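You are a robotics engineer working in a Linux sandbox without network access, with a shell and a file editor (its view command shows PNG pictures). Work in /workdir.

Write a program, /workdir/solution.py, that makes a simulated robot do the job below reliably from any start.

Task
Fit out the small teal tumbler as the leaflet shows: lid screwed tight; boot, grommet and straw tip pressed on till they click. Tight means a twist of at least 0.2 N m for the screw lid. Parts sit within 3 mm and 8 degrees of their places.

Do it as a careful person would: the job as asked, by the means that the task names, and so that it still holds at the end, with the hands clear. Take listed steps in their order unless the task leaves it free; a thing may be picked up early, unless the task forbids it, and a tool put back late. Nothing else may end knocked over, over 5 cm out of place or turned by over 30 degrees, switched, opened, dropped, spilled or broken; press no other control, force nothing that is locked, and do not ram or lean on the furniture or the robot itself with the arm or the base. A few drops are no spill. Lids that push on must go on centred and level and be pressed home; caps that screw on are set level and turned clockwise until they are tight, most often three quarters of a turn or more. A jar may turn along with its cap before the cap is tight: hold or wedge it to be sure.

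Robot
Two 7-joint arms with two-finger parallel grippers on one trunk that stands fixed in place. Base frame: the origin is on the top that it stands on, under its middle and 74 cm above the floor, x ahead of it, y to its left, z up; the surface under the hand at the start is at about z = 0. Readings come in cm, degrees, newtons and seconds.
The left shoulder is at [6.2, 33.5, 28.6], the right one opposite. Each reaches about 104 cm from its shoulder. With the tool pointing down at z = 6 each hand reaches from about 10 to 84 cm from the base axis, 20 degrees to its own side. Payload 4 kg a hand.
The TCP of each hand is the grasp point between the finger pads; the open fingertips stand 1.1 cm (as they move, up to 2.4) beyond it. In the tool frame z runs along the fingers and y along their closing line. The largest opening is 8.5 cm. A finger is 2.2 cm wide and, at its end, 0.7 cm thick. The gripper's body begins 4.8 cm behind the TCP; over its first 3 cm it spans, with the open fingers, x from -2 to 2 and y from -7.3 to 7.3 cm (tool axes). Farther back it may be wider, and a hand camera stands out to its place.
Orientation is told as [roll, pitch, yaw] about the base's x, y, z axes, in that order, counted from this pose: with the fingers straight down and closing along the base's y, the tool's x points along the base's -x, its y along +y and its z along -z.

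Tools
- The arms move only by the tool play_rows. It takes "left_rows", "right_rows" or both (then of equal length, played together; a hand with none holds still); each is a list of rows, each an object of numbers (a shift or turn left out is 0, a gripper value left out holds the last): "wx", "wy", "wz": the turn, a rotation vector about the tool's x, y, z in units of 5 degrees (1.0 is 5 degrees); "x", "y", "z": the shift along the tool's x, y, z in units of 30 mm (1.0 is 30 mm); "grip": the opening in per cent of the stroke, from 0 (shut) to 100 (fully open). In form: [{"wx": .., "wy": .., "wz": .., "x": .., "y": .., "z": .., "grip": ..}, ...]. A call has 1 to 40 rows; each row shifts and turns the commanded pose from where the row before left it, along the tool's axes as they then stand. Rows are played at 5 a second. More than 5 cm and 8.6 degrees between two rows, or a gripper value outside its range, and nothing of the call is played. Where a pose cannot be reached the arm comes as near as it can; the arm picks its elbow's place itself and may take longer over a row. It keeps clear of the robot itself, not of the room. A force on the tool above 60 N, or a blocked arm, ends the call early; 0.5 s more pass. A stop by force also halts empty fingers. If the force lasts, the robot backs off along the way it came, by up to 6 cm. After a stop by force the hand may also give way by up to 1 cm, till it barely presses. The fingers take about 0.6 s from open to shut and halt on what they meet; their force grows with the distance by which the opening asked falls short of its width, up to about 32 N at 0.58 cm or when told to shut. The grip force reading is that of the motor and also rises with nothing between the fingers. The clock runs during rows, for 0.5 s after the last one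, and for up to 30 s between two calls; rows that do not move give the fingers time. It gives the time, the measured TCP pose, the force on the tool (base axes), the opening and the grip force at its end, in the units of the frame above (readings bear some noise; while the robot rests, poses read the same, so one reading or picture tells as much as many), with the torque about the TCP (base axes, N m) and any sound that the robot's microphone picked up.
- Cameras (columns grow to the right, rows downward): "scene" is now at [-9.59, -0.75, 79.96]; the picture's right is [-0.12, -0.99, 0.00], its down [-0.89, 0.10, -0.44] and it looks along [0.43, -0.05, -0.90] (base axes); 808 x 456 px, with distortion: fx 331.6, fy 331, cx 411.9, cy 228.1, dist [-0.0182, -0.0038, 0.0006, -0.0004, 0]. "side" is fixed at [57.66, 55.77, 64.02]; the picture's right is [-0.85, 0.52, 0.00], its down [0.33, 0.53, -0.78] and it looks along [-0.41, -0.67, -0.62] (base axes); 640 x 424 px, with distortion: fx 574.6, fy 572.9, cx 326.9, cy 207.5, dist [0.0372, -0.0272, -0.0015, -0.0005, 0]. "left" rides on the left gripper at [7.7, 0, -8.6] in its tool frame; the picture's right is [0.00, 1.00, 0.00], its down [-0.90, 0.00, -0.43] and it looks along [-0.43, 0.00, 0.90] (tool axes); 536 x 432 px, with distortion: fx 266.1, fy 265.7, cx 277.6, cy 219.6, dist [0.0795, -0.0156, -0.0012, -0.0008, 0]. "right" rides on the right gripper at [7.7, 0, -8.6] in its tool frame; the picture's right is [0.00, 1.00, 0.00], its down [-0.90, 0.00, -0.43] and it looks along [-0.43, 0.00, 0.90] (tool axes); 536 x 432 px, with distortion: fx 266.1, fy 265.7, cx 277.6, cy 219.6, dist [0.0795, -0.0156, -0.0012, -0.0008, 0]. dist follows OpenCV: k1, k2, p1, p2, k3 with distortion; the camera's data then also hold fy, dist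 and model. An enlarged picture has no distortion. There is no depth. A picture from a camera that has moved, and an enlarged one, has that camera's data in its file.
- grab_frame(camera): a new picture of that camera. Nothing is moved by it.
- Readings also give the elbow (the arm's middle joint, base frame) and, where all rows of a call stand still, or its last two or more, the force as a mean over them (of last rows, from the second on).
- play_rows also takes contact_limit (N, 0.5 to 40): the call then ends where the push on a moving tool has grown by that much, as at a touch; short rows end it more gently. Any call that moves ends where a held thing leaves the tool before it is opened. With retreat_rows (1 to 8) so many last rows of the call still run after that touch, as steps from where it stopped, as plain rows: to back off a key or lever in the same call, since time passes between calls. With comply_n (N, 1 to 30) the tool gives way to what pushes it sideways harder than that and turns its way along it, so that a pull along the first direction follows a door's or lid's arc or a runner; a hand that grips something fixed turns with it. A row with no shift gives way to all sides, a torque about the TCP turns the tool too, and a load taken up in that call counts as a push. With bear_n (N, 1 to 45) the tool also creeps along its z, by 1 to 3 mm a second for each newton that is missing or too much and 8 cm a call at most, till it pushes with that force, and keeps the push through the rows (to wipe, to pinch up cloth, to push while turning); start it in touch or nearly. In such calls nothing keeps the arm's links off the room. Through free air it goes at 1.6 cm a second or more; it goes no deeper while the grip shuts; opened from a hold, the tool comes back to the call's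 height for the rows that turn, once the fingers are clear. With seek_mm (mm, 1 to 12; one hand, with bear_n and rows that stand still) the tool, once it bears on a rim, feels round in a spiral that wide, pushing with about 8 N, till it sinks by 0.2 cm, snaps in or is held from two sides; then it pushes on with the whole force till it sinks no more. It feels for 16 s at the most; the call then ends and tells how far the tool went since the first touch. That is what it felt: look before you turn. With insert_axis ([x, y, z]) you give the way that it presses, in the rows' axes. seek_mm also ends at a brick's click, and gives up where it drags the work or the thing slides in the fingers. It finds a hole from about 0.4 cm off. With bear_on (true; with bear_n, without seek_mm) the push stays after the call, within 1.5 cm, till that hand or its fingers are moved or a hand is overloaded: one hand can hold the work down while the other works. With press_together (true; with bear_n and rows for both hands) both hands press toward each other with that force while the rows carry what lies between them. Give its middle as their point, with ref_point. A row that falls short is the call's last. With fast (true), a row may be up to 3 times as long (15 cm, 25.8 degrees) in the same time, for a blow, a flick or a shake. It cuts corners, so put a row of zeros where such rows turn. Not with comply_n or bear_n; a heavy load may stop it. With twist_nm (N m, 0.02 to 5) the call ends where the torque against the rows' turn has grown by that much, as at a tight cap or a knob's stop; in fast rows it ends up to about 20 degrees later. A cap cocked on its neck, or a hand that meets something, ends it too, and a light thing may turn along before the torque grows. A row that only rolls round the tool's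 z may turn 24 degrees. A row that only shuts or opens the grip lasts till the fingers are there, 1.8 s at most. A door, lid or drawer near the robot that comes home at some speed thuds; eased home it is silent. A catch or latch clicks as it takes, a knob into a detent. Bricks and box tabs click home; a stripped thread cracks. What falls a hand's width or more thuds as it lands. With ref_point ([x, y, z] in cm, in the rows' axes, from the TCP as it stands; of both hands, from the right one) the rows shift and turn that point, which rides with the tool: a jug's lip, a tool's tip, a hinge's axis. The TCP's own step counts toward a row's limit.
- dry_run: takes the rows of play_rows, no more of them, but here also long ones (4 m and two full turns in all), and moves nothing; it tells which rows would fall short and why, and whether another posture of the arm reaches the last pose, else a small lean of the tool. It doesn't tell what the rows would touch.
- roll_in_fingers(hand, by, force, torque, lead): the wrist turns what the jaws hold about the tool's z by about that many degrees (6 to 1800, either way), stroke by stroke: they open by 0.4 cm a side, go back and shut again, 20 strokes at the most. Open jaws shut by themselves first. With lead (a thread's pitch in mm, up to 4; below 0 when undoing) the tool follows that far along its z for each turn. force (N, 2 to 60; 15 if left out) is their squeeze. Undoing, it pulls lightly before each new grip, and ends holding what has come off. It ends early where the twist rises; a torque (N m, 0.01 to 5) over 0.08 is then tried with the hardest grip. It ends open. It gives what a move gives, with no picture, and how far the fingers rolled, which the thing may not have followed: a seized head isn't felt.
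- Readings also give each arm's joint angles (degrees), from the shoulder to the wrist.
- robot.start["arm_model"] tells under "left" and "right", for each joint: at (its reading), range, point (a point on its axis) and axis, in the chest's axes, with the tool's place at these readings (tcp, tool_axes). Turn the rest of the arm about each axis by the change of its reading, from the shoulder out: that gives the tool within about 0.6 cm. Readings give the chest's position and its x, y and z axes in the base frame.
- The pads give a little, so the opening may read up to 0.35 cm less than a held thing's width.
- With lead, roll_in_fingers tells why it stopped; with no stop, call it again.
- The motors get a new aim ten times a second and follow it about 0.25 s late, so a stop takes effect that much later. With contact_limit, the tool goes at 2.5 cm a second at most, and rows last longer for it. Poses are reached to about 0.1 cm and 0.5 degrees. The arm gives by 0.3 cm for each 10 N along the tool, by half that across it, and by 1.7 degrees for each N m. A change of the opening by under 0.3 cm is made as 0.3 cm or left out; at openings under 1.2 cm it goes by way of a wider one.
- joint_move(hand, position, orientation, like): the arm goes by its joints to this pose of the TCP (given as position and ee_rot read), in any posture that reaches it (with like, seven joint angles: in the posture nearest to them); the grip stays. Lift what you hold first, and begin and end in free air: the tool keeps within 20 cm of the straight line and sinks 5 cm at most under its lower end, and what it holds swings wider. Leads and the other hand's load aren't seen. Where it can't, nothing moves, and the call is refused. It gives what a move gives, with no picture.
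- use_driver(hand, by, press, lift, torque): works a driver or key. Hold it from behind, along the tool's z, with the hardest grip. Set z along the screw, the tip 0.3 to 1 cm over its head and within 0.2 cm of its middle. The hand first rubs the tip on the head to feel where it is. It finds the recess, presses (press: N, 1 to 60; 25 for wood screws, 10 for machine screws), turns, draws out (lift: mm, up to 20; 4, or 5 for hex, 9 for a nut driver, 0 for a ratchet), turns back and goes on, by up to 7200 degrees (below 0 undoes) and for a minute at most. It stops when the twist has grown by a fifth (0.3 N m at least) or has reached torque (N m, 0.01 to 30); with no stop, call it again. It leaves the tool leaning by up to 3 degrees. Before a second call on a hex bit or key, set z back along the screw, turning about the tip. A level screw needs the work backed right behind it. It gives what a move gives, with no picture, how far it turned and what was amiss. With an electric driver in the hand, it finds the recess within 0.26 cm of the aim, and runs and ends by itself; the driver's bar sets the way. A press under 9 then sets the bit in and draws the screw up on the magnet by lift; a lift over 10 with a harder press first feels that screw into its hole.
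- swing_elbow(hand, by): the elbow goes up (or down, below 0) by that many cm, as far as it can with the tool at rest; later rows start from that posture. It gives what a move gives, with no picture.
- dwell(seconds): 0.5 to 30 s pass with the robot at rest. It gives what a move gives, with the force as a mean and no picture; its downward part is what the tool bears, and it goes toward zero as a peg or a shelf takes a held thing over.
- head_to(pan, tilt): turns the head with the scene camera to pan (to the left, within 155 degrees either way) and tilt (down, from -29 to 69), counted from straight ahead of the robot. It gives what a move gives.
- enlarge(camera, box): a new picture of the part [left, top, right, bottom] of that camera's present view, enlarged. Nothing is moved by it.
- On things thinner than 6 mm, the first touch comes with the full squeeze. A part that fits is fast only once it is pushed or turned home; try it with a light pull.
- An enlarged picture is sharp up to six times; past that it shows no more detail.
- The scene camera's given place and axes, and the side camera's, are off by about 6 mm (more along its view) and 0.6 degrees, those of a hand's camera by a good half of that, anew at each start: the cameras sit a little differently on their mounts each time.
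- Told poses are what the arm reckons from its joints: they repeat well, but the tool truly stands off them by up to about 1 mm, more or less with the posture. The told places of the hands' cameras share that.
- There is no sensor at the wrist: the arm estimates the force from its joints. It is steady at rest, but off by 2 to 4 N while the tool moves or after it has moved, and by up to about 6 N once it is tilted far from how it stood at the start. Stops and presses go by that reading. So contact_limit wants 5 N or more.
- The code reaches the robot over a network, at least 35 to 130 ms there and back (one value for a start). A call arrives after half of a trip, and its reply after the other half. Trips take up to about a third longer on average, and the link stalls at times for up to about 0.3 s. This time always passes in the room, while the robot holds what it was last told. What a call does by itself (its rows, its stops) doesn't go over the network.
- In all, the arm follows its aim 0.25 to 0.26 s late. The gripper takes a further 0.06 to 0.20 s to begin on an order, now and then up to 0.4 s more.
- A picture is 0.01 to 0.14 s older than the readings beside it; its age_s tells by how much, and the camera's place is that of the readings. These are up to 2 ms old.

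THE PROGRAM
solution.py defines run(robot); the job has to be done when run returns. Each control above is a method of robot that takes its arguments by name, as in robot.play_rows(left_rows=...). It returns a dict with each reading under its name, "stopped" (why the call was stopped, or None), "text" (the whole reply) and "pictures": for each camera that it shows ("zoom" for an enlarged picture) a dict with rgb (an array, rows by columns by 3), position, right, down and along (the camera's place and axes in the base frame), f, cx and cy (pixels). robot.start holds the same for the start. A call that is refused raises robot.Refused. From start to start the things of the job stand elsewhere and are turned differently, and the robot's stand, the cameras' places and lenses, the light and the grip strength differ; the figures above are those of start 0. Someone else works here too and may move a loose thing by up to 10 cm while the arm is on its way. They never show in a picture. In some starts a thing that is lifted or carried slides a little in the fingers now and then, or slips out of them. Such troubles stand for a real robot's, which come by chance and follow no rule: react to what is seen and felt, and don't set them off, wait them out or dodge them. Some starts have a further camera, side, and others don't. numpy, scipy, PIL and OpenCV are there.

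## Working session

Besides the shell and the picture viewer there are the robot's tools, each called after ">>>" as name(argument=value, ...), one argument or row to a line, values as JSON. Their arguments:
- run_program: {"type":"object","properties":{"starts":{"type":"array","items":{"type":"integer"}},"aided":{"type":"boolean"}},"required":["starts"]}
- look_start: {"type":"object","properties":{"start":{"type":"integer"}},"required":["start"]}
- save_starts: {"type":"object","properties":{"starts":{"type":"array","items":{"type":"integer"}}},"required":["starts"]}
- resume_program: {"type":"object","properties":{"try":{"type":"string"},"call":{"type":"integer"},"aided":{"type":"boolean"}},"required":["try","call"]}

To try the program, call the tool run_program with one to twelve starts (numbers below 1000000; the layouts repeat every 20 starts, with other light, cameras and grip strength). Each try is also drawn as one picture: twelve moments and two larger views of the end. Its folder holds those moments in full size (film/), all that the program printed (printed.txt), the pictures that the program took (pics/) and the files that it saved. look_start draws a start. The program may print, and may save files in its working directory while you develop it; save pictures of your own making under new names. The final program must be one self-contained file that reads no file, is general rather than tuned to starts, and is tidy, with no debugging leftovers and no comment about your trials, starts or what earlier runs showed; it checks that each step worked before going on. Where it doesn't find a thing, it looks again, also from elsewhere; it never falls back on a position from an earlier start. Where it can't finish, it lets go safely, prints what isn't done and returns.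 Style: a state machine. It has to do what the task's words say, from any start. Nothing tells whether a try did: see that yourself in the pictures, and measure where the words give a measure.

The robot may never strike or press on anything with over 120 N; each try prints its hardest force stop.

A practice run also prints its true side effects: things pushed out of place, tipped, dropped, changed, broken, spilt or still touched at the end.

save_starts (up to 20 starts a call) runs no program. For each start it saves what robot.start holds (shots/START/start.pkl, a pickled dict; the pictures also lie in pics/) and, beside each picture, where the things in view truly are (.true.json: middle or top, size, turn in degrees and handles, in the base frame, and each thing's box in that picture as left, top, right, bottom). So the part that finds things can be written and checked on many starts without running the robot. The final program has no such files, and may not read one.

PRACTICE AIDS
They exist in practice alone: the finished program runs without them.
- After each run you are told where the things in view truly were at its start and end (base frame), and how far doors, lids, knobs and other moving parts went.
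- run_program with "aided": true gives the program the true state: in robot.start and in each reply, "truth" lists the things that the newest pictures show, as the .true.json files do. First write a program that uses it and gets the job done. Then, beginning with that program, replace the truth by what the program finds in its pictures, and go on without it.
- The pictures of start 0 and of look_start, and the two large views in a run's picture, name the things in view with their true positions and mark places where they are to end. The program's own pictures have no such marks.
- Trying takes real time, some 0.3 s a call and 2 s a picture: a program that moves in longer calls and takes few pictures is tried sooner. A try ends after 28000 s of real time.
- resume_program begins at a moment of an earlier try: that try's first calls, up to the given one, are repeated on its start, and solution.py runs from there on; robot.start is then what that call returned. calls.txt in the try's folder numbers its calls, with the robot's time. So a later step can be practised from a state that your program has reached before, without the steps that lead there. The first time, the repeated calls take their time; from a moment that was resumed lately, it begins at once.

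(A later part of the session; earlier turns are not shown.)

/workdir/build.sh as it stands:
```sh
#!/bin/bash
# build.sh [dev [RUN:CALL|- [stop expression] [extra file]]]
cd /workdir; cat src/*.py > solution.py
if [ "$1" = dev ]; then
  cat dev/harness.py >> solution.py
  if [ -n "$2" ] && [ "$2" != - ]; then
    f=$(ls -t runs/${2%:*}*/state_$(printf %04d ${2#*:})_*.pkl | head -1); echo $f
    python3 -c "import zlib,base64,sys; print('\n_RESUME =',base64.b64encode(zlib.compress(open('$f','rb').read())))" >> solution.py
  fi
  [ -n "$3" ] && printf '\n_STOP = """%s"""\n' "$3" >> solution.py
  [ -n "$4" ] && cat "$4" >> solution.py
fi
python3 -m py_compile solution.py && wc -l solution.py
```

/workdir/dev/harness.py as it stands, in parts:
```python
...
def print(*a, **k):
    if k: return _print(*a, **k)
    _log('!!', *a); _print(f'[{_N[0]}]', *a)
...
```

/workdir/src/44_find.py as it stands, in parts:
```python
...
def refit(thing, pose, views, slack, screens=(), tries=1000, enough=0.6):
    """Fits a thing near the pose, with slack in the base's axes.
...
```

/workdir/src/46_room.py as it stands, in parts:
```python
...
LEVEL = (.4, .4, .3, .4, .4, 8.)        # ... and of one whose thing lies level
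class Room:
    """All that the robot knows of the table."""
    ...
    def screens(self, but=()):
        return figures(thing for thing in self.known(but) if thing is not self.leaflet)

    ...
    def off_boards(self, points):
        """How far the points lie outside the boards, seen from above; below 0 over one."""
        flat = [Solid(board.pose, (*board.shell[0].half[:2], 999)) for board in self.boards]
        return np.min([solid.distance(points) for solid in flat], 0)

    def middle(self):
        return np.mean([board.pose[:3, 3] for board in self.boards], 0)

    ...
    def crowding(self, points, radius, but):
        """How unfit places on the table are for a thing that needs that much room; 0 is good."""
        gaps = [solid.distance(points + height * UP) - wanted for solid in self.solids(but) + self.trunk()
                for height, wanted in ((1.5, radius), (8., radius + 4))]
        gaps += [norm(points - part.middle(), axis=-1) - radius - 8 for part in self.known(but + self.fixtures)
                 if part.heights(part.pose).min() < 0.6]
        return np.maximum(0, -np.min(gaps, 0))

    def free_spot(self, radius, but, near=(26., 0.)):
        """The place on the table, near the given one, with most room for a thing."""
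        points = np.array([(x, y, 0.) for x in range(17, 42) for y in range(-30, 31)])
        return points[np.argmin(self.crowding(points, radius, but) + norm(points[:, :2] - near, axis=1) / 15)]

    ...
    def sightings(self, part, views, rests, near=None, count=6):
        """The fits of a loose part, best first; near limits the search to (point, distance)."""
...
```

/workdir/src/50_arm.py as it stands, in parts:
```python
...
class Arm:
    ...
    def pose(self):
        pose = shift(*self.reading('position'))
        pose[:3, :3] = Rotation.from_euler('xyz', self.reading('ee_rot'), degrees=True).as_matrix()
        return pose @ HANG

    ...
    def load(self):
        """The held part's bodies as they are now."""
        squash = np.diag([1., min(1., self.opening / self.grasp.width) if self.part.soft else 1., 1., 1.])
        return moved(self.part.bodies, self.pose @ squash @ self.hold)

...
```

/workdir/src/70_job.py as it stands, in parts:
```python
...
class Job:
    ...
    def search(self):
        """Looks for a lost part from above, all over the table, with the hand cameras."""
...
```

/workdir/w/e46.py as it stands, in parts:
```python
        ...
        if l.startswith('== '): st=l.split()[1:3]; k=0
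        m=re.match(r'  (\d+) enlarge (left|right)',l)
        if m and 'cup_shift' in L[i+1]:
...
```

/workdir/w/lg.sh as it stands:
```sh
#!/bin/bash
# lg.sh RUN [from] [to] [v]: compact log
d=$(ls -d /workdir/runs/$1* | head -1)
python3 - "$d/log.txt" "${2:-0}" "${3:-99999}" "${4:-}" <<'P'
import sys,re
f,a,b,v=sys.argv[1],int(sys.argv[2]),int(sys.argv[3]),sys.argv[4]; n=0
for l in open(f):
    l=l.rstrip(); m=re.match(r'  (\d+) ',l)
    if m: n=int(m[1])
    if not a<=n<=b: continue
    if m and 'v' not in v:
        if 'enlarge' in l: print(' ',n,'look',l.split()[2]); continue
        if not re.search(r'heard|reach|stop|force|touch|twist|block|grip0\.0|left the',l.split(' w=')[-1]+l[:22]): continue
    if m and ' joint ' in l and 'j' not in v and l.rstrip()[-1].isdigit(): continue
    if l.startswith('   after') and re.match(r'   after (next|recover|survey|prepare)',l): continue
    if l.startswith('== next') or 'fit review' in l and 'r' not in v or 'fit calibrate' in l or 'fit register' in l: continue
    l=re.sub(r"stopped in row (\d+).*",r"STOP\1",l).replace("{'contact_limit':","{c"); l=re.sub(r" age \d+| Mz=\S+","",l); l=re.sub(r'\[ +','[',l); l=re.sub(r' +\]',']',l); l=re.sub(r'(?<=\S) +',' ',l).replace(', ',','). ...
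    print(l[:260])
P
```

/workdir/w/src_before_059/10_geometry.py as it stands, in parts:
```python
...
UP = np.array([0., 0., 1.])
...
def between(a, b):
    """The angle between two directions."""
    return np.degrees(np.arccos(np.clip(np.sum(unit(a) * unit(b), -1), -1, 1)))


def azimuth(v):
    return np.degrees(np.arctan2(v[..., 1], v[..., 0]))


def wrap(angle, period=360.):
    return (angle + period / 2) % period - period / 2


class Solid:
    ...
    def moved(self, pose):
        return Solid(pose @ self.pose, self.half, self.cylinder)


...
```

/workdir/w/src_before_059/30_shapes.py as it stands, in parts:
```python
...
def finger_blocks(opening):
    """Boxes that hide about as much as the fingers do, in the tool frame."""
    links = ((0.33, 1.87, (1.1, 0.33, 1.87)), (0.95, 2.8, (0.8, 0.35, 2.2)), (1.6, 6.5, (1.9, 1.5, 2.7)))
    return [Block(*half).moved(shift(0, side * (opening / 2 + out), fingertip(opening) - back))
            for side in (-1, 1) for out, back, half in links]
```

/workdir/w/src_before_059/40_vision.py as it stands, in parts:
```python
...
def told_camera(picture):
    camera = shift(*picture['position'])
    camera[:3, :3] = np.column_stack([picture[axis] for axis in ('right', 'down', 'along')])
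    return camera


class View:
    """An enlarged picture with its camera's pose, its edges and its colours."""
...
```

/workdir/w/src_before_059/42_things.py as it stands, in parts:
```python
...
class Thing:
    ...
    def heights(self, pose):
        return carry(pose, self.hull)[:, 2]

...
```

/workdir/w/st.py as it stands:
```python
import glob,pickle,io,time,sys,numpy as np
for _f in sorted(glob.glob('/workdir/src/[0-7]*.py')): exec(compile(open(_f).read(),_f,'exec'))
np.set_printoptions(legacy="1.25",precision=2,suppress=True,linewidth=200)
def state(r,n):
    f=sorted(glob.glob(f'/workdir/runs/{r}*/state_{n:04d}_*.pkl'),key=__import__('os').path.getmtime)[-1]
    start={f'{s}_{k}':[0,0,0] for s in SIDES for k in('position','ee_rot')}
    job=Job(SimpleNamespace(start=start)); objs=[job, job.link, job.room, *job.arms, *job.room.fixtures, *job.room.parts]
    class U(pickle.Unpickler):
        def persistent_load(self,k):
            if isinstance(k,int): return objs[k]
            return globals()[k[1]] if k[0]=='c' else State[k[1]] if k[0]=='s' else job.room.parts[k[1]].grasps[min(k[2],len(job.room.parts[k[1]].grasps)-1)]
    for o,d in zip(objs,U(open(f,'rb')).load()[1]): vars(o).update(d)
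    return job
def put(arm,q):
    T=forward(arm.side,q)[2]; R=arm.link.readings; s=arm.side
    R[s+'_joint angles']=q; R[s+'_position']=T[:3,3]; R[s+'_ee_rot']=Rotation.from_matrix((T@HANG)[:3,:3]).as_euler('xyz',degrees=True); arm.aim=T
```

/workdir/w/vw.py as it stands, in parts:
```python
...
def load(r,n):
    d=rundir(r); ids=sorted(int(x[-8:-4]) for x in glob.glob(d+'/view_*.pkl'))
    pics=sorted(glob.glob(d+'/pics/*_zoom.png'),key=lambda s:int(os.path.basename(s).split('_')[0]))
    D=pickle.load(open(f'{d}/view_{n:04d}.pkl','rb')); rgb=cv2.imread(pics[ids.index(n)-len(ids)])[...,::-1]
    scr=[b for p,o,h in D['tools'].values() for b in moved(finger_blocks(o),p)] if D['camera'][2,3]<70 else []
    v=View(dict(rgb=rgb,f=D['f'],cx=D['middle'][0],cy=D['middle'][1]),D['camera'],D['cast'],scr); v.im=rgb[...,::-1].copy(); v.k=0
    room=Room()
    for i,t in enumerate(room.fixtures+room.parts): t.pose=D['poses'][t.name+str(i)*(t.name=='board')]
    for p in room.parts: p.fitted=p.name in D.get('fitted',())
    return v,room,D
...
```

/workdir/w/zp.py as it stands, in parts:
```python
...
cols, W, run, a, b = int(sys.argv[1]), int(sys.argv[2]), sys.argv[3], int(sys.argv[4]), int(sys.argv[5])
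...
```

```bash
cd /workdir && cat > w/g1.py <<'E'
exec(open('/workdir/w/st.py').read())
job=state('091',29); room=job.room; boot=room.named['boot']
for p in room.parts: print(p.name,p.middle(),p.heights(p.pose).min().round(2))
xs=range(17,42,2); ys=range(-16,-3,1)
print('     ',list(xs))
for y in ys:
    pts=np.array([(x,y,0.) for x in xs]); print(y, room.crowding(pts,3.,[boot]), room.crowding(pts,4.5,[boot]).round(1))
print(room.free_spot(4.5,[boot]), room.crowding(np.array([boot.pose[:3,3],room.free_spot(4.5,[boot])]),3.,[boot]))
job=state('091',253); room=job.room; g=room.named['grommet']
print(g.middle(), room.off_boards(g.middle()[None]), [b.pose[:2,3] for b in room.boards], [azimuth(b.pose[:3,0]) for b in room.boards])
E
python3 w/g1.py; w/lg.sh 091 328 352 v | cut -c1-230
```

```text
boot [ 24.35 -10.66   1.27] -0.0
tumbler [33.13 11.62  4.7 ] 1.8
handle [23.88  5.26  6.22] 2.89
seal [24.15 15.18  2.95] 2.52
lid [ 32.22 -19.92   2.02] -0.07
grommet [ 25.18 -19.48   2.56] 1.8
straw [ 35.04 -33.96   9.1 ] 0.2
daisy [ 23.74 -30.3    3.15] 2.6
tip [ 24.16 -35.8    3.91] 2.6
      [17, 19, 21, 23, 25, 27, 29, 31, 33, 35, 37, 39, 41]
-16 [0.   0.   0.61 1.43 2.54 4.17 5.54 6.42 6.52 5.79 4.5  2.91 1.32] [0.  0.9 2.1 2.9 4.  5.7 7.  7.9 8.  7.3 6.  4.4 2.8]
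-15 [0.   0.   0.12 0.91 2.03 3.55 4.78 5.54 5.62 5.   3.85 2.38 1.3 ] [0.  0.4 1.6 2.4 3.5 5.  6.3 7.  7.1 6.5 5.3 3.9 2.8]
-14 [0.   0.   0.   0.29 1.45 2.85 3.96 4.63 4.7  4.15 3.13 1.78 1.28] [0.  0.  1.  1.8 2.9 4.4 5.5 6.1 6.2 5.7 4.6 3.3 2.8]
-13 [0.   0.   0.   0.   0.8  2.1  3.1  3.69 3.75 3.27 2.35 1.1  1.26] [0.  0.  0.4 1.1 2.3 3.6 4.6 5.2 5.2 4.8 3.9 2.6 2.8]
-12 [0.   0.   0.   0.   0.09 1.3  2.21 2.74 2.79 2.37 1.53 0.38 1.24] [0.  0.  0.  0.3 1.6 2.8 3.7 4.2 4.3 3.9 3.  1.9 2.7]
-11 [0.   0.   0.   0.   0.   0.47 1.3  1.77 1.82 1.44 0.68 0.   1.22] [0.  0.  0.  0.  0.8 2.  2.8 3.3 3.3 2.9 2.2 1.1 2.7]
-10 [0.   0.   0.   0.   0.   0.   0.38 0.8  0.85 0.5  0.   0.   1.2 ] [0.  0.  0.  0.  0.1 1.1 1.9 2.3 2.3 2.  1.3 1.  2.7]
-9 [0.   0.   0.   0.   0.   0.   0.   0.   0.   0.   0.   0.   1.18] [0.  0.  0.  0.  0.  0.2 0.9 1.3 1.4 1.1 0.4 1.  2.7]
-8 [0.   0.   0.   0.   0.   0.   0.   0.   0.   0.   0.   0.   1.16] [0.  0.  0.  0.  0.  0.  0.  0.3 0.4 0.1 0.  1.  2.7]
-7 [0.   0.   0.   0.   0.   0.   0.   0.   0.   0.   0.   0.   1.14] [0.  0.  0.1 0.6 0.6 0.1 0.  0.  0.  0.  0.  0.9 2.6]
-6 [0.   0.   0.   0.09 0.1  0.   0.   0.   0.   0.   0.   0.   1.12] [0.1 0.4 1.1 1.6 1.6 1.1 0.1 0.1 0.  0.  0.  0.9 2.6]
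-5 [0.   0.   0.47 1.08 1.09 0.5  0.   0.   0.   0.   0.   0.   1.1 ] [0.6 1.  2.  2.6 2.6 2.  0.9 0.7 0.7 0.6 0.6 0.9 2.6]
-4 [0.   0.14 1.35 2.07 2.08 1.38 0.18 0.   0.   0.   0.   0.   1.08] [1.1 1.6 2.9 3.6 3.6 2.9 1.7 1.3 1.2 1.2 1.1 1.1 2.6]
[28. -7.  0.] [0. 0.]
[ 25.72 -19.8    0.77] [1.18] [array([29.25,  8.9 ]), array([ 29.52, -29.68])] [92.62720275562441, 94.9457621457337]
  328 enlarge scene [390,155,693,326]
     survey 0.75 grommet at [24.8 -19.59 2.56] err [-0.9 0.31 1.76] tilt 0.0/0
     survey 0.69 daisy at [23.78 -30.79 2.37] err [0.18 -0.49 -0.83] tilt 2.3/0
     fit settled:grommet score 0.75 shown 1.00 step [0. -0. -0.] [0. 0. -0.]
     fit settled:grommet score 0.71 shown 0.92 step [0.02 -0.03 0.] [0. 0. -0.]
     fit settled:daisy score 0.65 shown 1.00 step [-0. 0. 0.] [-0. -0. 0.27]
     fit settled:daisy score 0.66 shown 1.00 step [-0. 0. -0.] [-0. -0. 0.26]
     survey 0.84 straw at [34.77 -33.99 9.14] err [-0.13 -0.09 0.04] tilt 0.1/0
     fit settled:straw score 0.86 shown 0.89 step [0.01 -0.01 0.] [-0. 0. 0.]
     survey 0.84 tip at [23.93 -35.96 3.9] err [-0.07 -0.16 0.] tilt 0.0/0
     fit settled:tip score 0.85 shown 1.00 step [0. -0.01 0.] [0. -0. -0.]
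     fit settled:tip score 0.85 shown 1.00 step [-0. -0. -0.] [-0. -0. -0.]
== inspect grommet [328]
  333 r grip8.5 t=574.6 p=[24.79,-19.6,10.79] r=[-0.2,0.0,90.2] F=[-1.5,-0.3,0.7] w=8.53 T[25.7,-19.9,0.8]/0 T[24.0,-10.7,6.8]/0
  334 enlarge right [138,80,417,305]
     fit look_for:grommet score 0.52 shown 0.92 step [0.78 -0.89 -0.56] [0.01 0. -0.]
     look_for 0.63 grommet at [25.68 -19.88 0.74] err [-0.02 0.02 -0.06] tilt 0.0/0
  335 enlarge right [220,161,312,235]
     fit look_for:grommet score 0.83 shown 0.90 step [-0.01 -0.02 0.07] [0.22 -0.02 0.03]
     look_for 0.75 grommet at [25.67 -19.9 0.8] err [-0.03 0. 0.] tilt 0.4/0
     fit settled:grommet score 0.22 shown 1.00 step [0.1 -0.08 -0.] [-0. -0. -0.]
     fit settled:grommet score 0.84 shown 0.90 step [-0. -0. 0.] [0. -0. 0.]
   after inspect cpu 4.0: grommet at [25.67 -19.88 0.77] err [-0.03 0.02 -0.03] tilt 0.0/0
== pick grommet [335]
  340 l grip3.3 t=592.4 p=[34.0,44.91,46.99] r=[-0.2,0.2,179.9] F=[-0.6,-0.3,-0.6] w=3.31 T[25.7,-19.9,0.8]/0 T[24.0,-10.7,6.8]/0
  346 enlarge left [187,160,365,304]
     fit pick:grommet score 0.82 shown 0.68 step [0.05 -0.26 -0.] [-0. 0. -0.]
  347 l n2 t=605.2 p=[25.67,-20.84,5.55] r=[0.1,-15.0,93.2] F=[-1.2,0.0,0.0] w=3.31 T[25.7,-19.9,0.8]/0 T[24.0,-10.7,6.8]/0
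  348 l n6 t=607.0 p=[25.74,-20.3,3.39] r=[0.1,-15.1,93.2] F=[0.2,-0.7,1.2] w=3.31 T[25.7,-19.9,0.8]/0 T[24.0,-10.7,6.8]/0 {c 7}
  349 l grip0.0 t=608.0 p=[25.74,-20.32,3.41] r=[0.1,-15.0,93.2] F=[0.2,-0.7,1.4] w=1.39 T[25.7,-19.9,0.8]/1 T[24.0,-10.7,6.8]/0
  350 l n10 t=610.8 p=[25.77,-18.84,7.47] r=[0.1,-15.0,93.2] F=[-1.0,-0.2,0.0] w=1.39 T[25.7,-18.4,4.8]/1 T[24.0,-10.7,6.8]/0 {c 15}
   after pick cpu 0.9: grommet at [25.75 -18.69 4.84] err [0.05 -0.29 0.04] tilt 0.1/1
== line_up grommet [350]
```

```bash
cd /workdir && ./build.sh dev
```

```text
2747 solution.py
```

>>> run_program(
  starts=[47113,23011],
  aided=true,
)

```text
start 47113: the program ran to its end; ended at 1024 s after 541 calls; force stops 0; side effects: none; picture: runs/092_start47113/film.png
truly, at the start (base frame, cm): silicone boot middle [23.0, -0.5, 1.3], turned -86.0 degrees; ring handle middle [25.4, 15.1, 5.9], turned -98.0 degrees; seal ring middle [27.3, 24.8, 2.9], turned -98.0 degrees; drinking straw middle [29.9, -26.0, 9.1], turned -106.0 degrees; daisy topper middle [20.6, -18.6, 3.2], turned -106.0 degrees; small teal tumbler middle [34.5, 16.4, 4.6], turned 143.0 degrees; screw lid middle [35.3, -20.6, 2.8], turned 114.0 degrees; straw grommet middle [22.1, -13.4, 2.0], turned -106.0 degrees; straw tip middle [19.1, -23.9, 3.9], turned -106.0 degrees; tumbler leaflet middle [55.6, 1.3, 13.3], turned -89.0 degrees; mica tub middle [61.5, -62.0, 3.5], turned -74.0 degrees; lid parts board middle [26.4, -20.3, 1.7], turned -106.0 degrees; cup parts board middle [31.9, 17.9, 4.6], turned -98.0 degrees
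truly, at the end (base frame, cm): silicone boot middle [23.4, -0.7, 1.3], turned -129.0 degrees; ring handle middle [22.0, -1.0, 8.4], turned -164.0 degrees; seal ring middle [23.4, -0.6, 12.9], turned -95.0 degrees; drinking straw middle [23.4, -0.6, 10.1], turned -65.0 degrees; daisy topper middle [23.4, -0.7, 15.3], turned 15.0 degrees; small teal tumbler middle [23.4, -0.7, 6.8], turned 166.0 degrees; screw lid middle [23.4, -0.7, 12.8], turned -95.0 degrees; straw grommet middle [23.4, -0.7, 14.0], turned -75.0 degrees; straw tip middle [23.4, -0.6, 19.4], turned -64.0 degrees
[176] lid: it has moved
[391] daisy: it is not where it was seen
[541] The tumbler is fitted out.
cpu 293

start 23011: the program ran to its end; ended at 869 s after 535 calls; force stops 0; side effects: none; picture: runs/092_start23011/film.png
truly, at the start (base frame, cm): silicone boot middle [23.2, -6.4, 1.3], turned -63.0 degrees; ring handle middle [24.9, 8.0, 5.9], turned -79.0 degrees; seal ring middle [23.6, 17.8, 2.9], turned -79.0 degrees; drinking straw middle [30.2, -31.5, 9.1], turned -100.0 degrees; daisy topper middle [20.1, -25.3, 3.2], turned -100.0 degrees; small teal tumbler middle [36.8, 21.1, 4.6], turned -108.0 degrees; screw lid middle [33.9, -19.6, 2.8], turned -175.0 degrees; straw grommet middle [24.1, -15.6, 0.9], turned -32.0 degrees; straw tip middle [19.2, -30.7, 3.9], turned -100.0 degrees; tumbler leaflet middle [56.6, -5.5, 13.3], turned -91.0 degrees; cup parts board middle [30.2, 12.7, 4.6], turned -79.0 degrees; lid parts board middle [26.1, -26.3, 1.7], turned -100.0 degrees; mica tub middle [61.5, -67.0, 3.5], turned -74.0 degrees
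truly, at the end (base frame, cm): silicone boot middle [30.3, -4.1, 1.3], turned -126.0 degrees; ring handle middle [28.9, -4.4, 8.4], turned -168.0 degrees; seal ring middle [30.2, -4.1, 12.9], turned -86.0 degrees; drinking straw middle [30.2, -4.1, 10.1], turned -131.0 degrees; daisy topper middle [30.2, -4.1, 15.3], turned -109.0 degrees; small teal tumbler middle [30.3, -4.1, 6.8], turned -123.0 degrees; screw lid middle [30.3, -4.1, 12.8], turned 59.0 degrees; straw grommet middle [30.3, -4.1, 14.0], turned -45.0 degrees; straw tip middle [30.2, -4.1, 19.3], turned -162.0 degrees
[454] tip: the tumbler is not where it was
[471] tip: the tumbler is not where it was
[535] The tumbler is fitted out.
cpu 104
```

```bash
cd /workdir && ./build.sh >/dev/null; cmp solution.py w/final_088.py && echo restored; cat w/zp.py | head -30; python3 - <<'E'
from PIL import Image
import glob
def sheet(run, ns, out):
    ims=[Image.open(f'/workdir/runs/{run}/pics/{n:03d}_zoom.png').convert('RGB').resize((357,288)) for n in ns]
    W=Image.new('RGB',(357*4,288*((len(ims)+3)//4)))
    for k,i in enumerate(ims): W.paste(i,(357*(k%4),288*(k//4)))
    W.save(out)
sheet('090_start47113',[350,354,359,368,377,386,395,399],'/workdir/w/a.png')
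sheet('090_start23011',[437,445,451,452,455,464,482,484,496,505,513,519],'/workdir/w/b.png')
E
```

```text
restored
"""zp.py cols W RUN from to [skip scene]: zoom pictures of a try by call number"""
import sys, glob, json, cv2, numpy as np
cols, W, run, a, b = int(sys.argv[1]), int(sys.argv[2]), sys.argv[3], int(sys.argv[4]), int(sys.argv[5])
d = sorted(glob.glob(f'/workdir/runs/{run}*'))[0]
calls = [int(l.split()[0]) for l in open(d + '/calls.txt') if 'enlarge' in l]
pics = sorted(glob.glob(d + '/pics/*_zoom.png'), key=lambda f: int(f.split('/')[-1].split('_')[0]))
ims = []
for c, p in zip(calls, pics):
    if not a <= c <= b: continue
    j = json.load(open(p[:-3] + 'json'))
    if len(sys.argv) > 6 and j['position'][2] > 42: continue
    im = cv2.imread(p); H = int(W * .8); s = min(W / im.shape[1], H / im.shape[0]); im = cv2.resize(im, None, fx=s, fy=s, interpolation=cv2.INTER_AREA)
    o = np.zeros((H, W, 3), np.uint8); o[:im.shape[0], :im.shape[1]] = im[:H, :W]
    cv2.putText(o, f"{c} {np.round(j['position']).astype(int).tolist()}", (3, 14), 0, .45, (0, 0, 255), 1); ims.append(o)
while len(ims) % cols: ims.append(np.zeros_like(ims[0]))
cv2.imwrite('/workdir/w/m.png', np.vstack([np.hstack(ims[i:i + cols]) for i in range(0, len(ims), cols)])); print(len(ims))
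```

```bash
cd /workdir && w/lg.sh 092_start23011 440 475 | cut -c1-170 | grep -v -E 'settled|survey 0' | head -50; echo ------; w/lg.sh 092_start47113 385 420 | cut -c1-170 | grep -v settled | head -40; grep -E "survey .*daisy" runs/092_start47113/log.txt | head
```

```text
  441 look left
     fit look_for:tip score 0.87 shown 1.00 step [-0.03 0.22 -0.01] [-0.06 0.02 0.]
     look_for 0.83 tip at [19.1 -30.48 3.9] err [-0.1 0.22 -0.] tilt 0.1/0
  442 look left
     fit look_for:tip score 0.78 shown 1.00 step [0. 0. 0.24] [0.25 -0.09 -0.03]
     look_for 0.71 tip at [19.1 -30.47 4.13] err [-0.1 0.23 0.23] tilt 0.3/0
   after inspect cpu 1.8: tip at [19.1 -30.48 3.91] err [-0.1 0.22 0.01] tilt 0.0/0
== pick tip [442]
  447 look left
     fit pick:tip score 0.86 shown 1.00 step [0.02 -0.19 0.] [-0. 0. 0.]
  450 l grip0.0 t=742.3 p=[19.13,-30.71,5.84] r=[0.0,0.1,137.1] F=[-1.4,-0.1,2.2] w=1.28 T[19.2,-30.7,3.9]/0 T[30.2,-4.1,6.8]/0
   after pick cpu 0.6: tip at [19.12 -30.64 7.88] err [-0.08 0.06 -0.02] tilt 0.0/0
== line_up tip [451]
  454 look left
     fit see_hold score 0.75 shown 0.92 step [0.04 0.02 0.] [-0. 0.02 -0.01]
     fit see_hold score 0.75 shown 0.93 step [0.01 0.02 0.03] [-0. 0.2 -0.]
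     fit see_hold score 0.75 shown 0.93 step [0.01 0.02 0.04] [-0. 0.22 -0.05]
     fit cup_shift score 0.35 shown 0.25 step [-0.04 -0.13 -0.] [0. -0. 0.]
     fit cup_shift score 0.35 shown 0.25 step [-0.04 -0.13 -0.] [0. -0. 0.]
   after line_up cpu 0.4: tip at [30.4 -4.04 24.83] err [0. -0.04 0.03] tilt 0.2/0
!! tip: the tumbler is not where it was
== recover tip [454]
  455 l grip0.0 t=749.3 p=[30.41,-4.03,26.75] r=[-0.1,-0.1,179.8] F=[-0.3,-0.3,1.4] w=1.28 T[30.4,-4.0,24.8]/0 T[30.2,-4.1,6.8]/0
== survey tip [456]
  462 look scene
     fit <genexpr>:board score 0.95 shown 1.00 step [0.06 0.05 0.02] [0.02 0.03 0.03]
     fit <genexpr>:board score 0.91 shown 1.00 step [0.05 -0.02 0.01] [-0.04 0.08 -0.05]
  463 look left
  464 look right
  465 look scene
  466 look scene
== line_up tip [466]
  471 look left
     fit see_hold score 0.78 shown 0.93 step [0.01 -0. -0.] [-0.19 0.15 -0.]
     fit see_hold score 0.78 shown 0.93 step [0.01 -0. -0.] [-0.19 0.15 -0.]
     fit see_hold score 0.78 shown 0.92 step [0.01 -0. 0.] [-0.21 0.16 0.]
     fit cup_shift score 0.26 shown 0.22 step [0.16 -0.03 0.] [-0. 0. 0.]
     fit cup_shift score 0.12 shown 0.14 step [1.67 0.57 -0.] [-0. -0. 0.]
   after line_up cpu 0.4: tip at [30.18 -4.08 24.79] err [-0.02 0.02 -0.01] tilt 0.2/0
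!! tip: the tumbler is not where it was
== recover tip [471]
  472 l grip0.0 t=775.7 p=[30.17,-4.07,26.72] r=[-0.1,-0.2,-165.1] F=[0.1,0.6,1.5] w=1.28 T[30.2,-4.1,24.8]/0 T[30.2,-4.1,6.8]/0
== survey tip [473]
------
  387 look right
     fit cup_shift score 0.82 shown 0.82 step [-0.02 -0. 0.] [-0.02 0.01 -0.]
     fit <genexpr>:straw score 0.73 shown 0.37 step [-0.01 0.01 -0.02] [-0.02 0.06 -0.12]
     fit <genexpr>:straw score 0.75 shown 0.37 step [0.04 0.11 -0.09] [0.44 -0.08 0.]
     look_on_cup straw at [23.38 -0.74 10.08] err [0.08 -0.14 -0.02] tilt 0.3/0
   after check cpu 1.8: straw at [23.38 -0.74 10.1] err [0.08 -0.14 -0.] tilt 0.3/0
== inspect daisy [387]
  391 look right
     fit look_for:daisy score 0.06 shown 1.00 step [-0.54 0.33 -0.1] [-0.01 -0.02 -1.5]
     look_for 0.22 daisy at [32.69 -32.12 1.62] err [12.09 -13.02 -1.58] tilt 90.0/0
     fit look_for:daisy score 0.06 shown 1.00 step [-0.54 0.33 -0.1] [-0.01 -0.02 -1.5]
     look_for 0.22 daisy at [31.99 -31.76 3.58] err [11.39 -12.66 0.38] tilt 90.9/0
   after inspect cpu 26.8: daisy: none
!! daisy: it is not where it was seen
== recover daisy [391]
== survey daisy [393]
  399 look scene
     fit <genexpr>:board score 0.81 shown 1.00 step [-0.02 0.01 0.02] [0.06 0.03 -0.09]
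     fit <genexpr>:board score 0.83 shown 1.00 step [0. 0.03 0.01] [-0. 0.04 -0.19]
  400 look left
  401 look right
  402 look scene
  403 look scene
     survey 0.75 tip at [19.2 -24.82 3.1] err [0.2 -0.42 -0.8] tilt 0.0/0
== search daisy [403]
  408 look right
     look_for 0.34 daisy at [7.65 -27.91 1.86] err [-12.95 -8.81 -1.34] tilt 90.0/0
  409 look right
     look_for 0.14 daisy at [8. -29.6 1.72] err [-12.6 -10.5 -1.48] tilt 95.3/0
  415 look right
     look_for 0.28 daisy at [6.08 24.74 1.56] err [-14.52 43.84 -1.64] tilt 50.0/0
  419 look right
     look_for 0.33 daisy at [21.55 2.05 1.74] err [0.95 21.15 -1.46] tilt 92.0/0
  420 look right
     look_for 0.17 daisy at [20.79 0.8 1.72] err [0.19 19.9 -1.48] tilt 89.9/0
     survey 0.61 daisy at [ 21.03 -18.85   3.38] err [ 0.43 -0.25  0.18] tilt 0.0/0 age 0
     survey 0.82 daisy at [ 35.93 -30.96   3.5 ] err [ 15.33 -12.36   0.3 ] tilt 89.3/0 age 0
== survey daisy [393]
   after survey cpu 9.1: daisy: none
```

View /workdir/w/a.png

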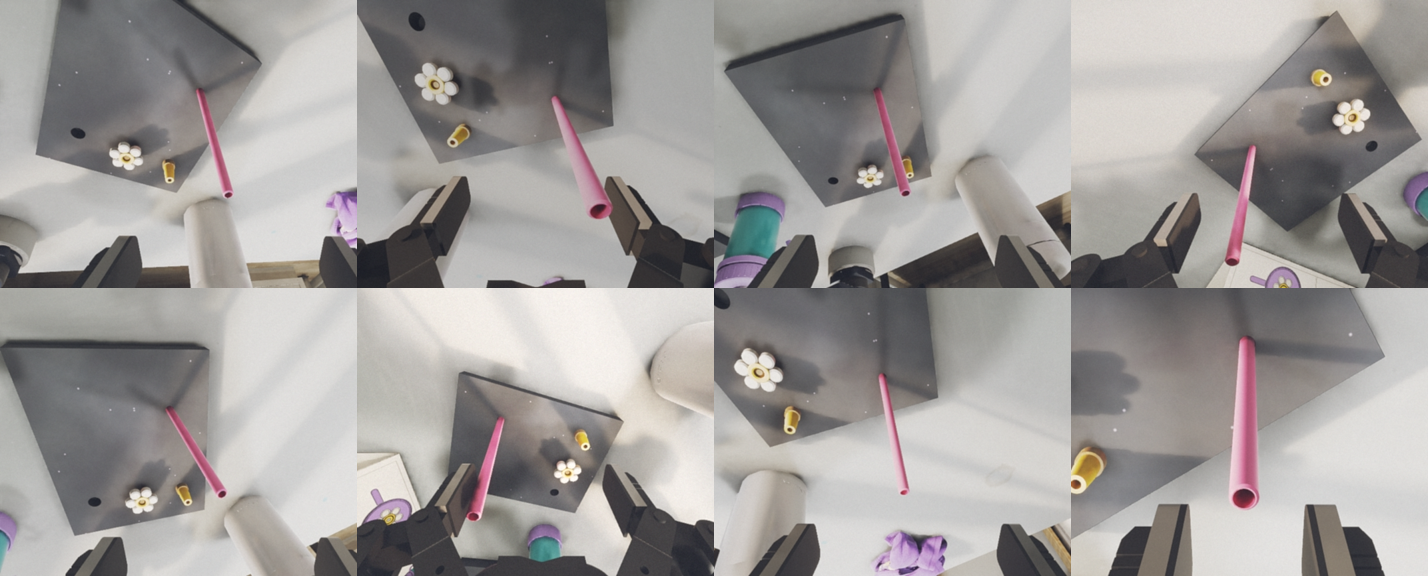

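```bash
cd /workdir && grep -E "^== inspect straw|survey .*straw" runs/092_start47113/log.txt; cat > w/g2.py <<'E'
exec(open('/workdir/w/st.py').read())
import json,re
from PIL import Image
n=int(re.search(r'inspect straw \[(\d+)',open('/workdir/runs/092_start47113/log.txt').read())[1])
job=state('092_start47113',n); room=job.room; s=room.named['straw']; true=s.pose.copy()
def view(run,n,arms):
    j=json.load(open(f'/workdir/runs/{run}/pics/{n:03d}_zoom.json')); j['rgb']=np.array(Image.open(f'/workdir/runs/{run}/pics/{n:03d}_zoom.png').convert('RGB'))
    return j
if __name__=='__main__':
  print(s.middle(), s.pose[:3,2])
  for n in (346,350,354,359,368,377,386,395):
    j=view('090_start47113',n,job.arms); best=None
    for arm in job.arms:
        v=View(j,told_camera(j)@arm.camera.error,arm.camera.cast)
        s.pose=true.copy()
        f=refit(s,true,[v],LEVEL,room.screens([s]))
        if best is None or f.merit>best[0].merit: best=f,v,arm
    f,v,arm=best
    print(n,arm.side,v.eye,'true-fit merit %.2f supp %d shown %.2f'%(f.merit,f.support,f.shown),s.middle(f.pose))
    for g in room.sightings(s,[v],s.rests,(s.middle(),6.5),8)[:3]:
        print('      merit %.2f supp %d'%(g.merit,g.support),s.middle(g.pose),'tilt %.0f'%between(g.pose[:3,2],UP))
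E
python3 w/g2.py
```

```text
     survey 0.77 straw at [ 30.18 -26.19   9.13] err [ 0.28 -0.19  0.03] tilt 0.1/0 age 0
     survey 0.75 straw at [ 30.3  -26.92   9.  ] err [ 0.5  -0.42 -0.1 ] tilt 3.4/3 age 0
== inspect straw [328]
[ 29.58 -26.43   9.  ] [-0.05 -0.03  1.  ]
346 left [29.84  3.22 35.94] true-fit merit 0.00 supp 0 shown 0.00 [ 29.58 -26.43   9.  ]
350 left [ 42.02 -19.54  30.26] true-fit merit 0.71 supp 54 shown 0.88 [ 29.83 -25.72   8.56]
      merit 0.71 supp 59 [ 30.03 -25.61   8.81] tilt 3
      merit 0.69 supp 53 [ 29.76 -25.75   8.93] tilt 0
      merit 0.74 supp 39 [ 24.89 -28.43   7.78] tilt 24
354 left [ 30.31 -21.17  23.06] true-fit merit 0.33 supp 25 shown 0.92 [ 30.28 -25.97   9.5 ]
      merit 0.65 supp 71 [ 29.76 -26.     9.67] tilt 1
      merit 0.53 supp 64 [ 29.59 -26.78   8.88] tilt 0
      merit 0.32 supp 42 [ 30.16 -30.8    3.95] tilt 83
359 left [ 43.01 -29.92  30.27] true-fit merit 0.65 supp 53 shown 0.88 [ 30.17 -25.7    8.67]
      merit 0.78 supp 52 [ 23.52 -23.71   4.02] tilt 92
      merit 0.71 supp 53 [ 30.14 -25.84   9.03] tilt 0
      merit 0.70 supp 55 [ 30.61 -26.01   8.87] tilt 5
368 left [ 20.83 -29.28  25.61] true-fit merit 0.78 supp 74 shown 0.91 [ 30.28 -26.04   9.31]
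      merit 0.86 supp 78 [ 30.19 -26.08   9.01] tilt 0
      merit 0.84 supp 78 [ 29.89 -26.19   8.95] tilt 3
      merit 0.72 supp 42 [ 35.2  -24.54   7.86] tilt 20
377 left [ 42.35 -23.23  31.44] true-fit merit 0.66 supp 44 shown 0.87 [ 30.13 -25.74   8.52]
      merit 0.86 supp 33 [ 24.24 -27.14   7.74] tilt 27
      merit 0.64 supp 54 [ 22.99 -27.31   2.28] tilt 99
      merit 0.65 supp 51 [ 30.07 -25.77   8.96] tilt 0
386 right [ 24.8  -34.67  24.32] true-fit merit 0.67 supp 60 shown 0.88 [ 28.73 -26.63   8.61]
      merit 0.59 supp 54 [ 28.47 -27.4    8.67] tilt 5
      merit 0.61 supp 33 [ 30.57 -22.11   4.89] tilt 78
      merit 0.53 supp 31 [ 30.62 -21.95   4.09] tilt 71
395 right [ 33.07 -13.74  29.38] true-fit merit 0.61 supp 62 shown 0.89 [ 29.22 -26.58   9.01]
      merit 0.61 supp 60 [ 29.34 -26.31   8.85] tilt 7
      merit 0.64 supp 50 [ 27.35 -31.55   4.07] tilt 72
      merit 0.50 supp 54 [ 27.9  -30.57   2.15] tilt 90
```

```bash
cd /workdir && python3 - <<'E'
from PIL import Image
import glob
d='/workdir/runs/092_start23011/'
fs=[d+'fit_0454.jpg',d+'fit_0471.jpg']+[f for f in sorted(glob.glob(d+'fit_04[7-9]*.jpg')) if int(f[-8:-4])>484][:1]
print(fs)
W=Image.new('RGB',(536*3,432))
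for k,f in enumerate(fs): W.paste(Image.open(f).resize((536,432)),(536*k,0))
W.save('/workdir/w/b.png')
E
w/lg.sh 092_start23011 484 500 | grep -E "look|cup_shift|lean" | cut -c1-120; grep -h "fit cup_shift" runs/07[4-9]*/log.txt runs/08*/log.txt runs/09*/log.txt 2>/dev/null | awk '{b=int($6*10); n[b]++; if($4<0.38) l[b]++; else if ($4<0.45) m[b]++} END {for(b=0;b<11;b++) print b/10, n[b], l[b]+0, m[b]+0}'
```

```text
['/workdir/runs/092_start23011/fit_0454.jpg', '/workdir/runs/092_start23011/fit_0471.jpg', '/workdir/runs/092_start23011/fit_0488.jpg']
  488 look left
     fit cup_shift score 0.70 shown 0.23 step [-0.13 0.08 0.] [0. -0. 0.]
     fit see_lean score 0.62 shown 0.32 step [0. -0. -0.] [0.14 0.27 0.]
  490 look left
     fit cup_shift score 0.69 shown 0.18 step [0.02 0.02 0.] [0. 0. 0.]
     fit see_lean score 0.65 shown 0.26 step [0.01 -0. 0.] [-0.13 -0.07 0.]
0 2 0 1
0.1 4 3 0
0.2 9 3 0
0.3 31 0 0
0.4 33 0 0
0.5 30 0 0
0.6 11 0 0
0.7 8 0 0
0.8 20 0 0
0.9 2 0 0
1  0 0
```

View /workdir/w/b.png

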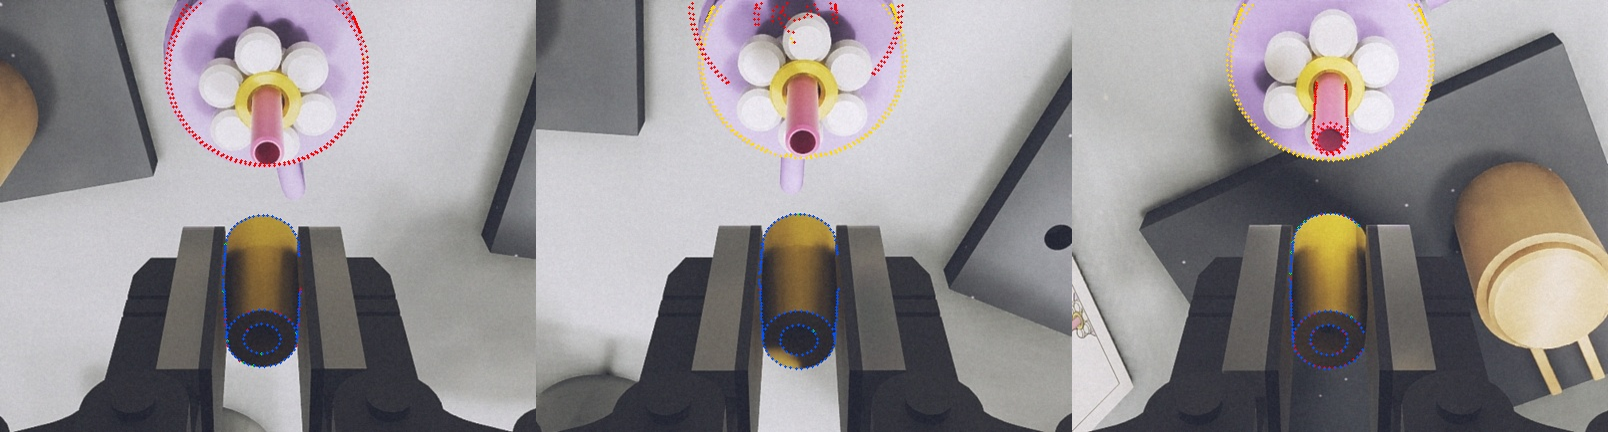

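```bash
cd /workdir && nproc && cat > w/g3.py <<'E'
exec(open('/workdir/w/st.py').read())
import json,re,os
from PIL import Image
from multiprocessing import Pool
cv2.setNumThreads(1)
def cases():
    out=[]
    for d in sorted(glob.glob('/workdir/runs/0[4-9]*')):
        if not os.path.exists(d+'/log.txt'): continue
        L=open(d+'/log.txt').read().split('\n')
        calls=[int(l.split()[0]) for l in L if re.match(r'  \d+ enlarge',l)]
        pics=sorted(glob.glob(d+'/pics/*_zoom.png'),key=lambda f:int(f.split('/')[-1].split('_')[0]))
        if len(calls)!=len(pics): continue
        st=None
        for l in L:
            if l.startswith('== '): st=l.split()[1:3]
            m=re.match(r'  (\d+) enlarge (left|right)',l)
            if m and st==['inspect','straw'] and os.path.exists(f'{d}/view_{int(m[1]):04d}.pkl'):
                out.append((d,int(m[1]),pics[calls.index(int(m[1]))],m[2]))
    return out
def one(c):
    d,n,p,side=c
    try:
        V=pickle.load(open(f'{d}/view_{n:04d}.pkl','rb')); t=V['truth'].get('drinking straw')
        if not t: return None
        room=Room()
        for i,th in enumerate(room.fixtures+room.parts): th.pose=V['poses'][th.name+str(i)*(th.name=='board')]
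        fingers=[b for s,(P,o,_) in V['tools'].items() for b in moved(finger_blocks(o),P)]
    except Exception as e: return None
    v=View(dict(rgb=np.array(Image.open(p).convert('RGB')),f=V['f'],cx=V['middle'][0],cy=V['middle'][1]),V['camera'],V['cast'],fingers)
    s=room.named['straw']
    if s.pose is None: return None
    fits=room.sightings(s,[v],s.rests,(s.middle(),2+s.radius/2),8)
    un=refit(s,s.pose,[v],LEVEL,room.screens([s]))
    row=lambda f:(f.merit,f.support,norm(s.middle(f.pose)-t['centre']),abs(wrap(between(f.pose[:3,2],UP),180)))
    return os.path.basename(d),n,t['tilt'],[row(f) for f in fits],row(un)
if __name__=='__main__':
    C=cases(); print(len(C))
    with Pool(os.cpu_count()) as P: R=[r for r in P.map(one,C) if r]
    pickle.dump(R,open('/workdir/w/straws.pkl','wb')); print(len(R))
E
time OMP_NUM_THREADS=1 OPENBLAS_NUM_THREADS=1 timeout 550 python3 w/g3.py
```

```text
2
142
142
real	1m16.171s
user	2m27.184s
sys	0m2.223s
```

```bash
cd /workdir && cat > w/g4.py <<'E'
import pickle,numpy as np
R=pickle.load(open('/workdir/w/straws.pkl','rb'))
print('lying cases',sum(r[2]>20 and r[2]<160 for r in R))
for k in (1,1.15,1.25,1.4):
    bad=[]
    for d,n,tilt,fits,un in R:
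        if not fits: bad.append((d,n,tilt,'none')); continue
        f=max(fits,key=lambda f:f[0]*f[1]**.5*(k if f[3]<8 else 1))
        if un[0]>f[0] and un[1]>.8*f[1]: f=un
        if f[2]>2: bad.append((d[:14],n,tilt,np.round(f,2).tolist()))
    print(k,len(bad)); [print('   ',b) for b in bad]
m=[]
for d,n,tilt,fits,un in R:
    w=lambda f:f[0]*f[1]**.5
    good=[w(f) for f in fits+[un] if f[2]<1.5]; wrong=[w(f) for f in fits if f[2]>2.5 and (f[3]<8)==(20<tilt<160)]
    if good and wrong: m.append((20<tilt<160,round(max(good)/max(wrong),2)))
print('standing: true/wrong-lying',sorted(x for l,x in m if not l)[:14]); print('lying: true/wrong-standing',sorted(x for l,x in m if l)[:14])
E
python3 w/g4.py
```

```text
lying cases 25
1 12
    ('048_start491', 516, 0, [0.71, 51.0, 5.83, 63.19])
    ('054_start561', 352, 90, [0.26, 75.0, 28.29, 74.51])
    ('054_start561', 503, 90, [0.46, 83.0, 2.57, 78.07])
    ('054_start561', 528, 90, [0.26, 25.0, 43.37, 30.26])
    ('054_start565', 406, 90, 'none')
    ('055_start595', 391, 0, [0.56, 15.0, 4.96, 30.96])
    ('055_start595', 401, 0, [0.4, 51.0, 2.61, 23.56])
    ('055_start595', 441, 0, [0.5, 48.0, 9.41, 78.45])
    ('055_start595', 450, 0, [0.41, 42.0, 10.19, 85.32])
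    ('055_start595', 458, 0, [0.54, 30.0, 4.57, 29.97])
    ('060_start663', 401, 0, [0.69, 47.0, 5.63, 62.28])
    ('060_start663', 433, 0, [0.9, 80.0, 2.24, 2.65])
1.15 10
    ('054_start561', 352, 90, [0.26, 75.0, 28.29, 74.51])
    ('054_start561', 503, 90, [0.46, 83.0, 2.57, 78.07])
    ('054_start561', 528, 90, [0.26, 25.0, 43.37, 30.26])
    ('054_start565', 406, 90, 'none')
    ('055_start595', 391, 0, [0.56, 15.0, 4.96, 30.96])
    ('055_start595', 401, 0, [0.4, 51.0, 2.61, 23.56])
    ('055_start595', 441, 0, [0.5, 48.0, 9.41, 78.45])
    ('055_start595', 450, 0, [0.41, 42.0, 10.19, 85.32])
    ('055_start595', 458, 0, [0.54, 30.0, 4.57, 29.97])
    ('060_start663', 433, 0, [0.9, 80.0, 2.24, 2.65])
1.25 10
    ('054_start561', 352, 90, [0.26, 75.0, 28.29, 74.51])
    ('054_start561', 503, 90, [0.46, 83.0, 2.57, 78.07])
    ('054_start561', 528, 90, [0.26, 25.0, 43.37, 30.26])
    ('054_start565', 406, 90, 'none')
    ('055_start595', 391, 0, [0.56, 15.0, 4.96, 30.96])
    ('055_start595', 401, 0, [0.4, 51.0, 2.61, 23.56])
    ('055_start595', 441, 0, [0.5, 48.0, 9.41, 78.45])
    ('055_start595', 450, 0, [0.41, 42.0, 10.19, 85.32])
    ('055_start595', 458, 0, [0.54, 30.0, 4.57, 29.97])
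    ('060_start663', 433, 0, [0.9, 80.0, 2.24, 2.65])
1.4 10
    ('054_start561', 352, 90, [0.26, 75.0, 28.29, 74.51])
    ('054_start561', 503, 90, [0.46, 83.0, 2.57, 78.07])
    ('054_start561', 528, 90, [0.26, 25.0, 43.37, 30.26])
    ('054_start565', 406, 90, 'none')
    ('055_start595', 391, 0, [0.56, 15.0, 4.96, 30.96])
    ('055_start595', 401, 0, [0.4, 51.0, 2.61, 23.56])
    ('055_start595', 441, 0, [0.5, 48.0, 9.41, 78.45])
    ('055_start595', 450, 0, [0.41, 42.0, 10.19, 85.32])
    ('055_start595', 458, 0, [0.54, 30.0, 4.57, 29.97])
    ('060_start663', 433, 0, [0.9, 80.0, 2.24, 2.65])
standing: true/wrong-lying [np.float64(0.34), np.float64(0.89), np.float64(0.97), np.float64(0.99), np.float64(1.07), np.float64(1.17), np.float64(1.18), np.float64(1.28), np.float64(1.29), np.float64(1.29), np.float64(1.3), np.float64(1.33), np.float64(1.34), np.float64(1.35)]
lying: true/wrong-standing []
```

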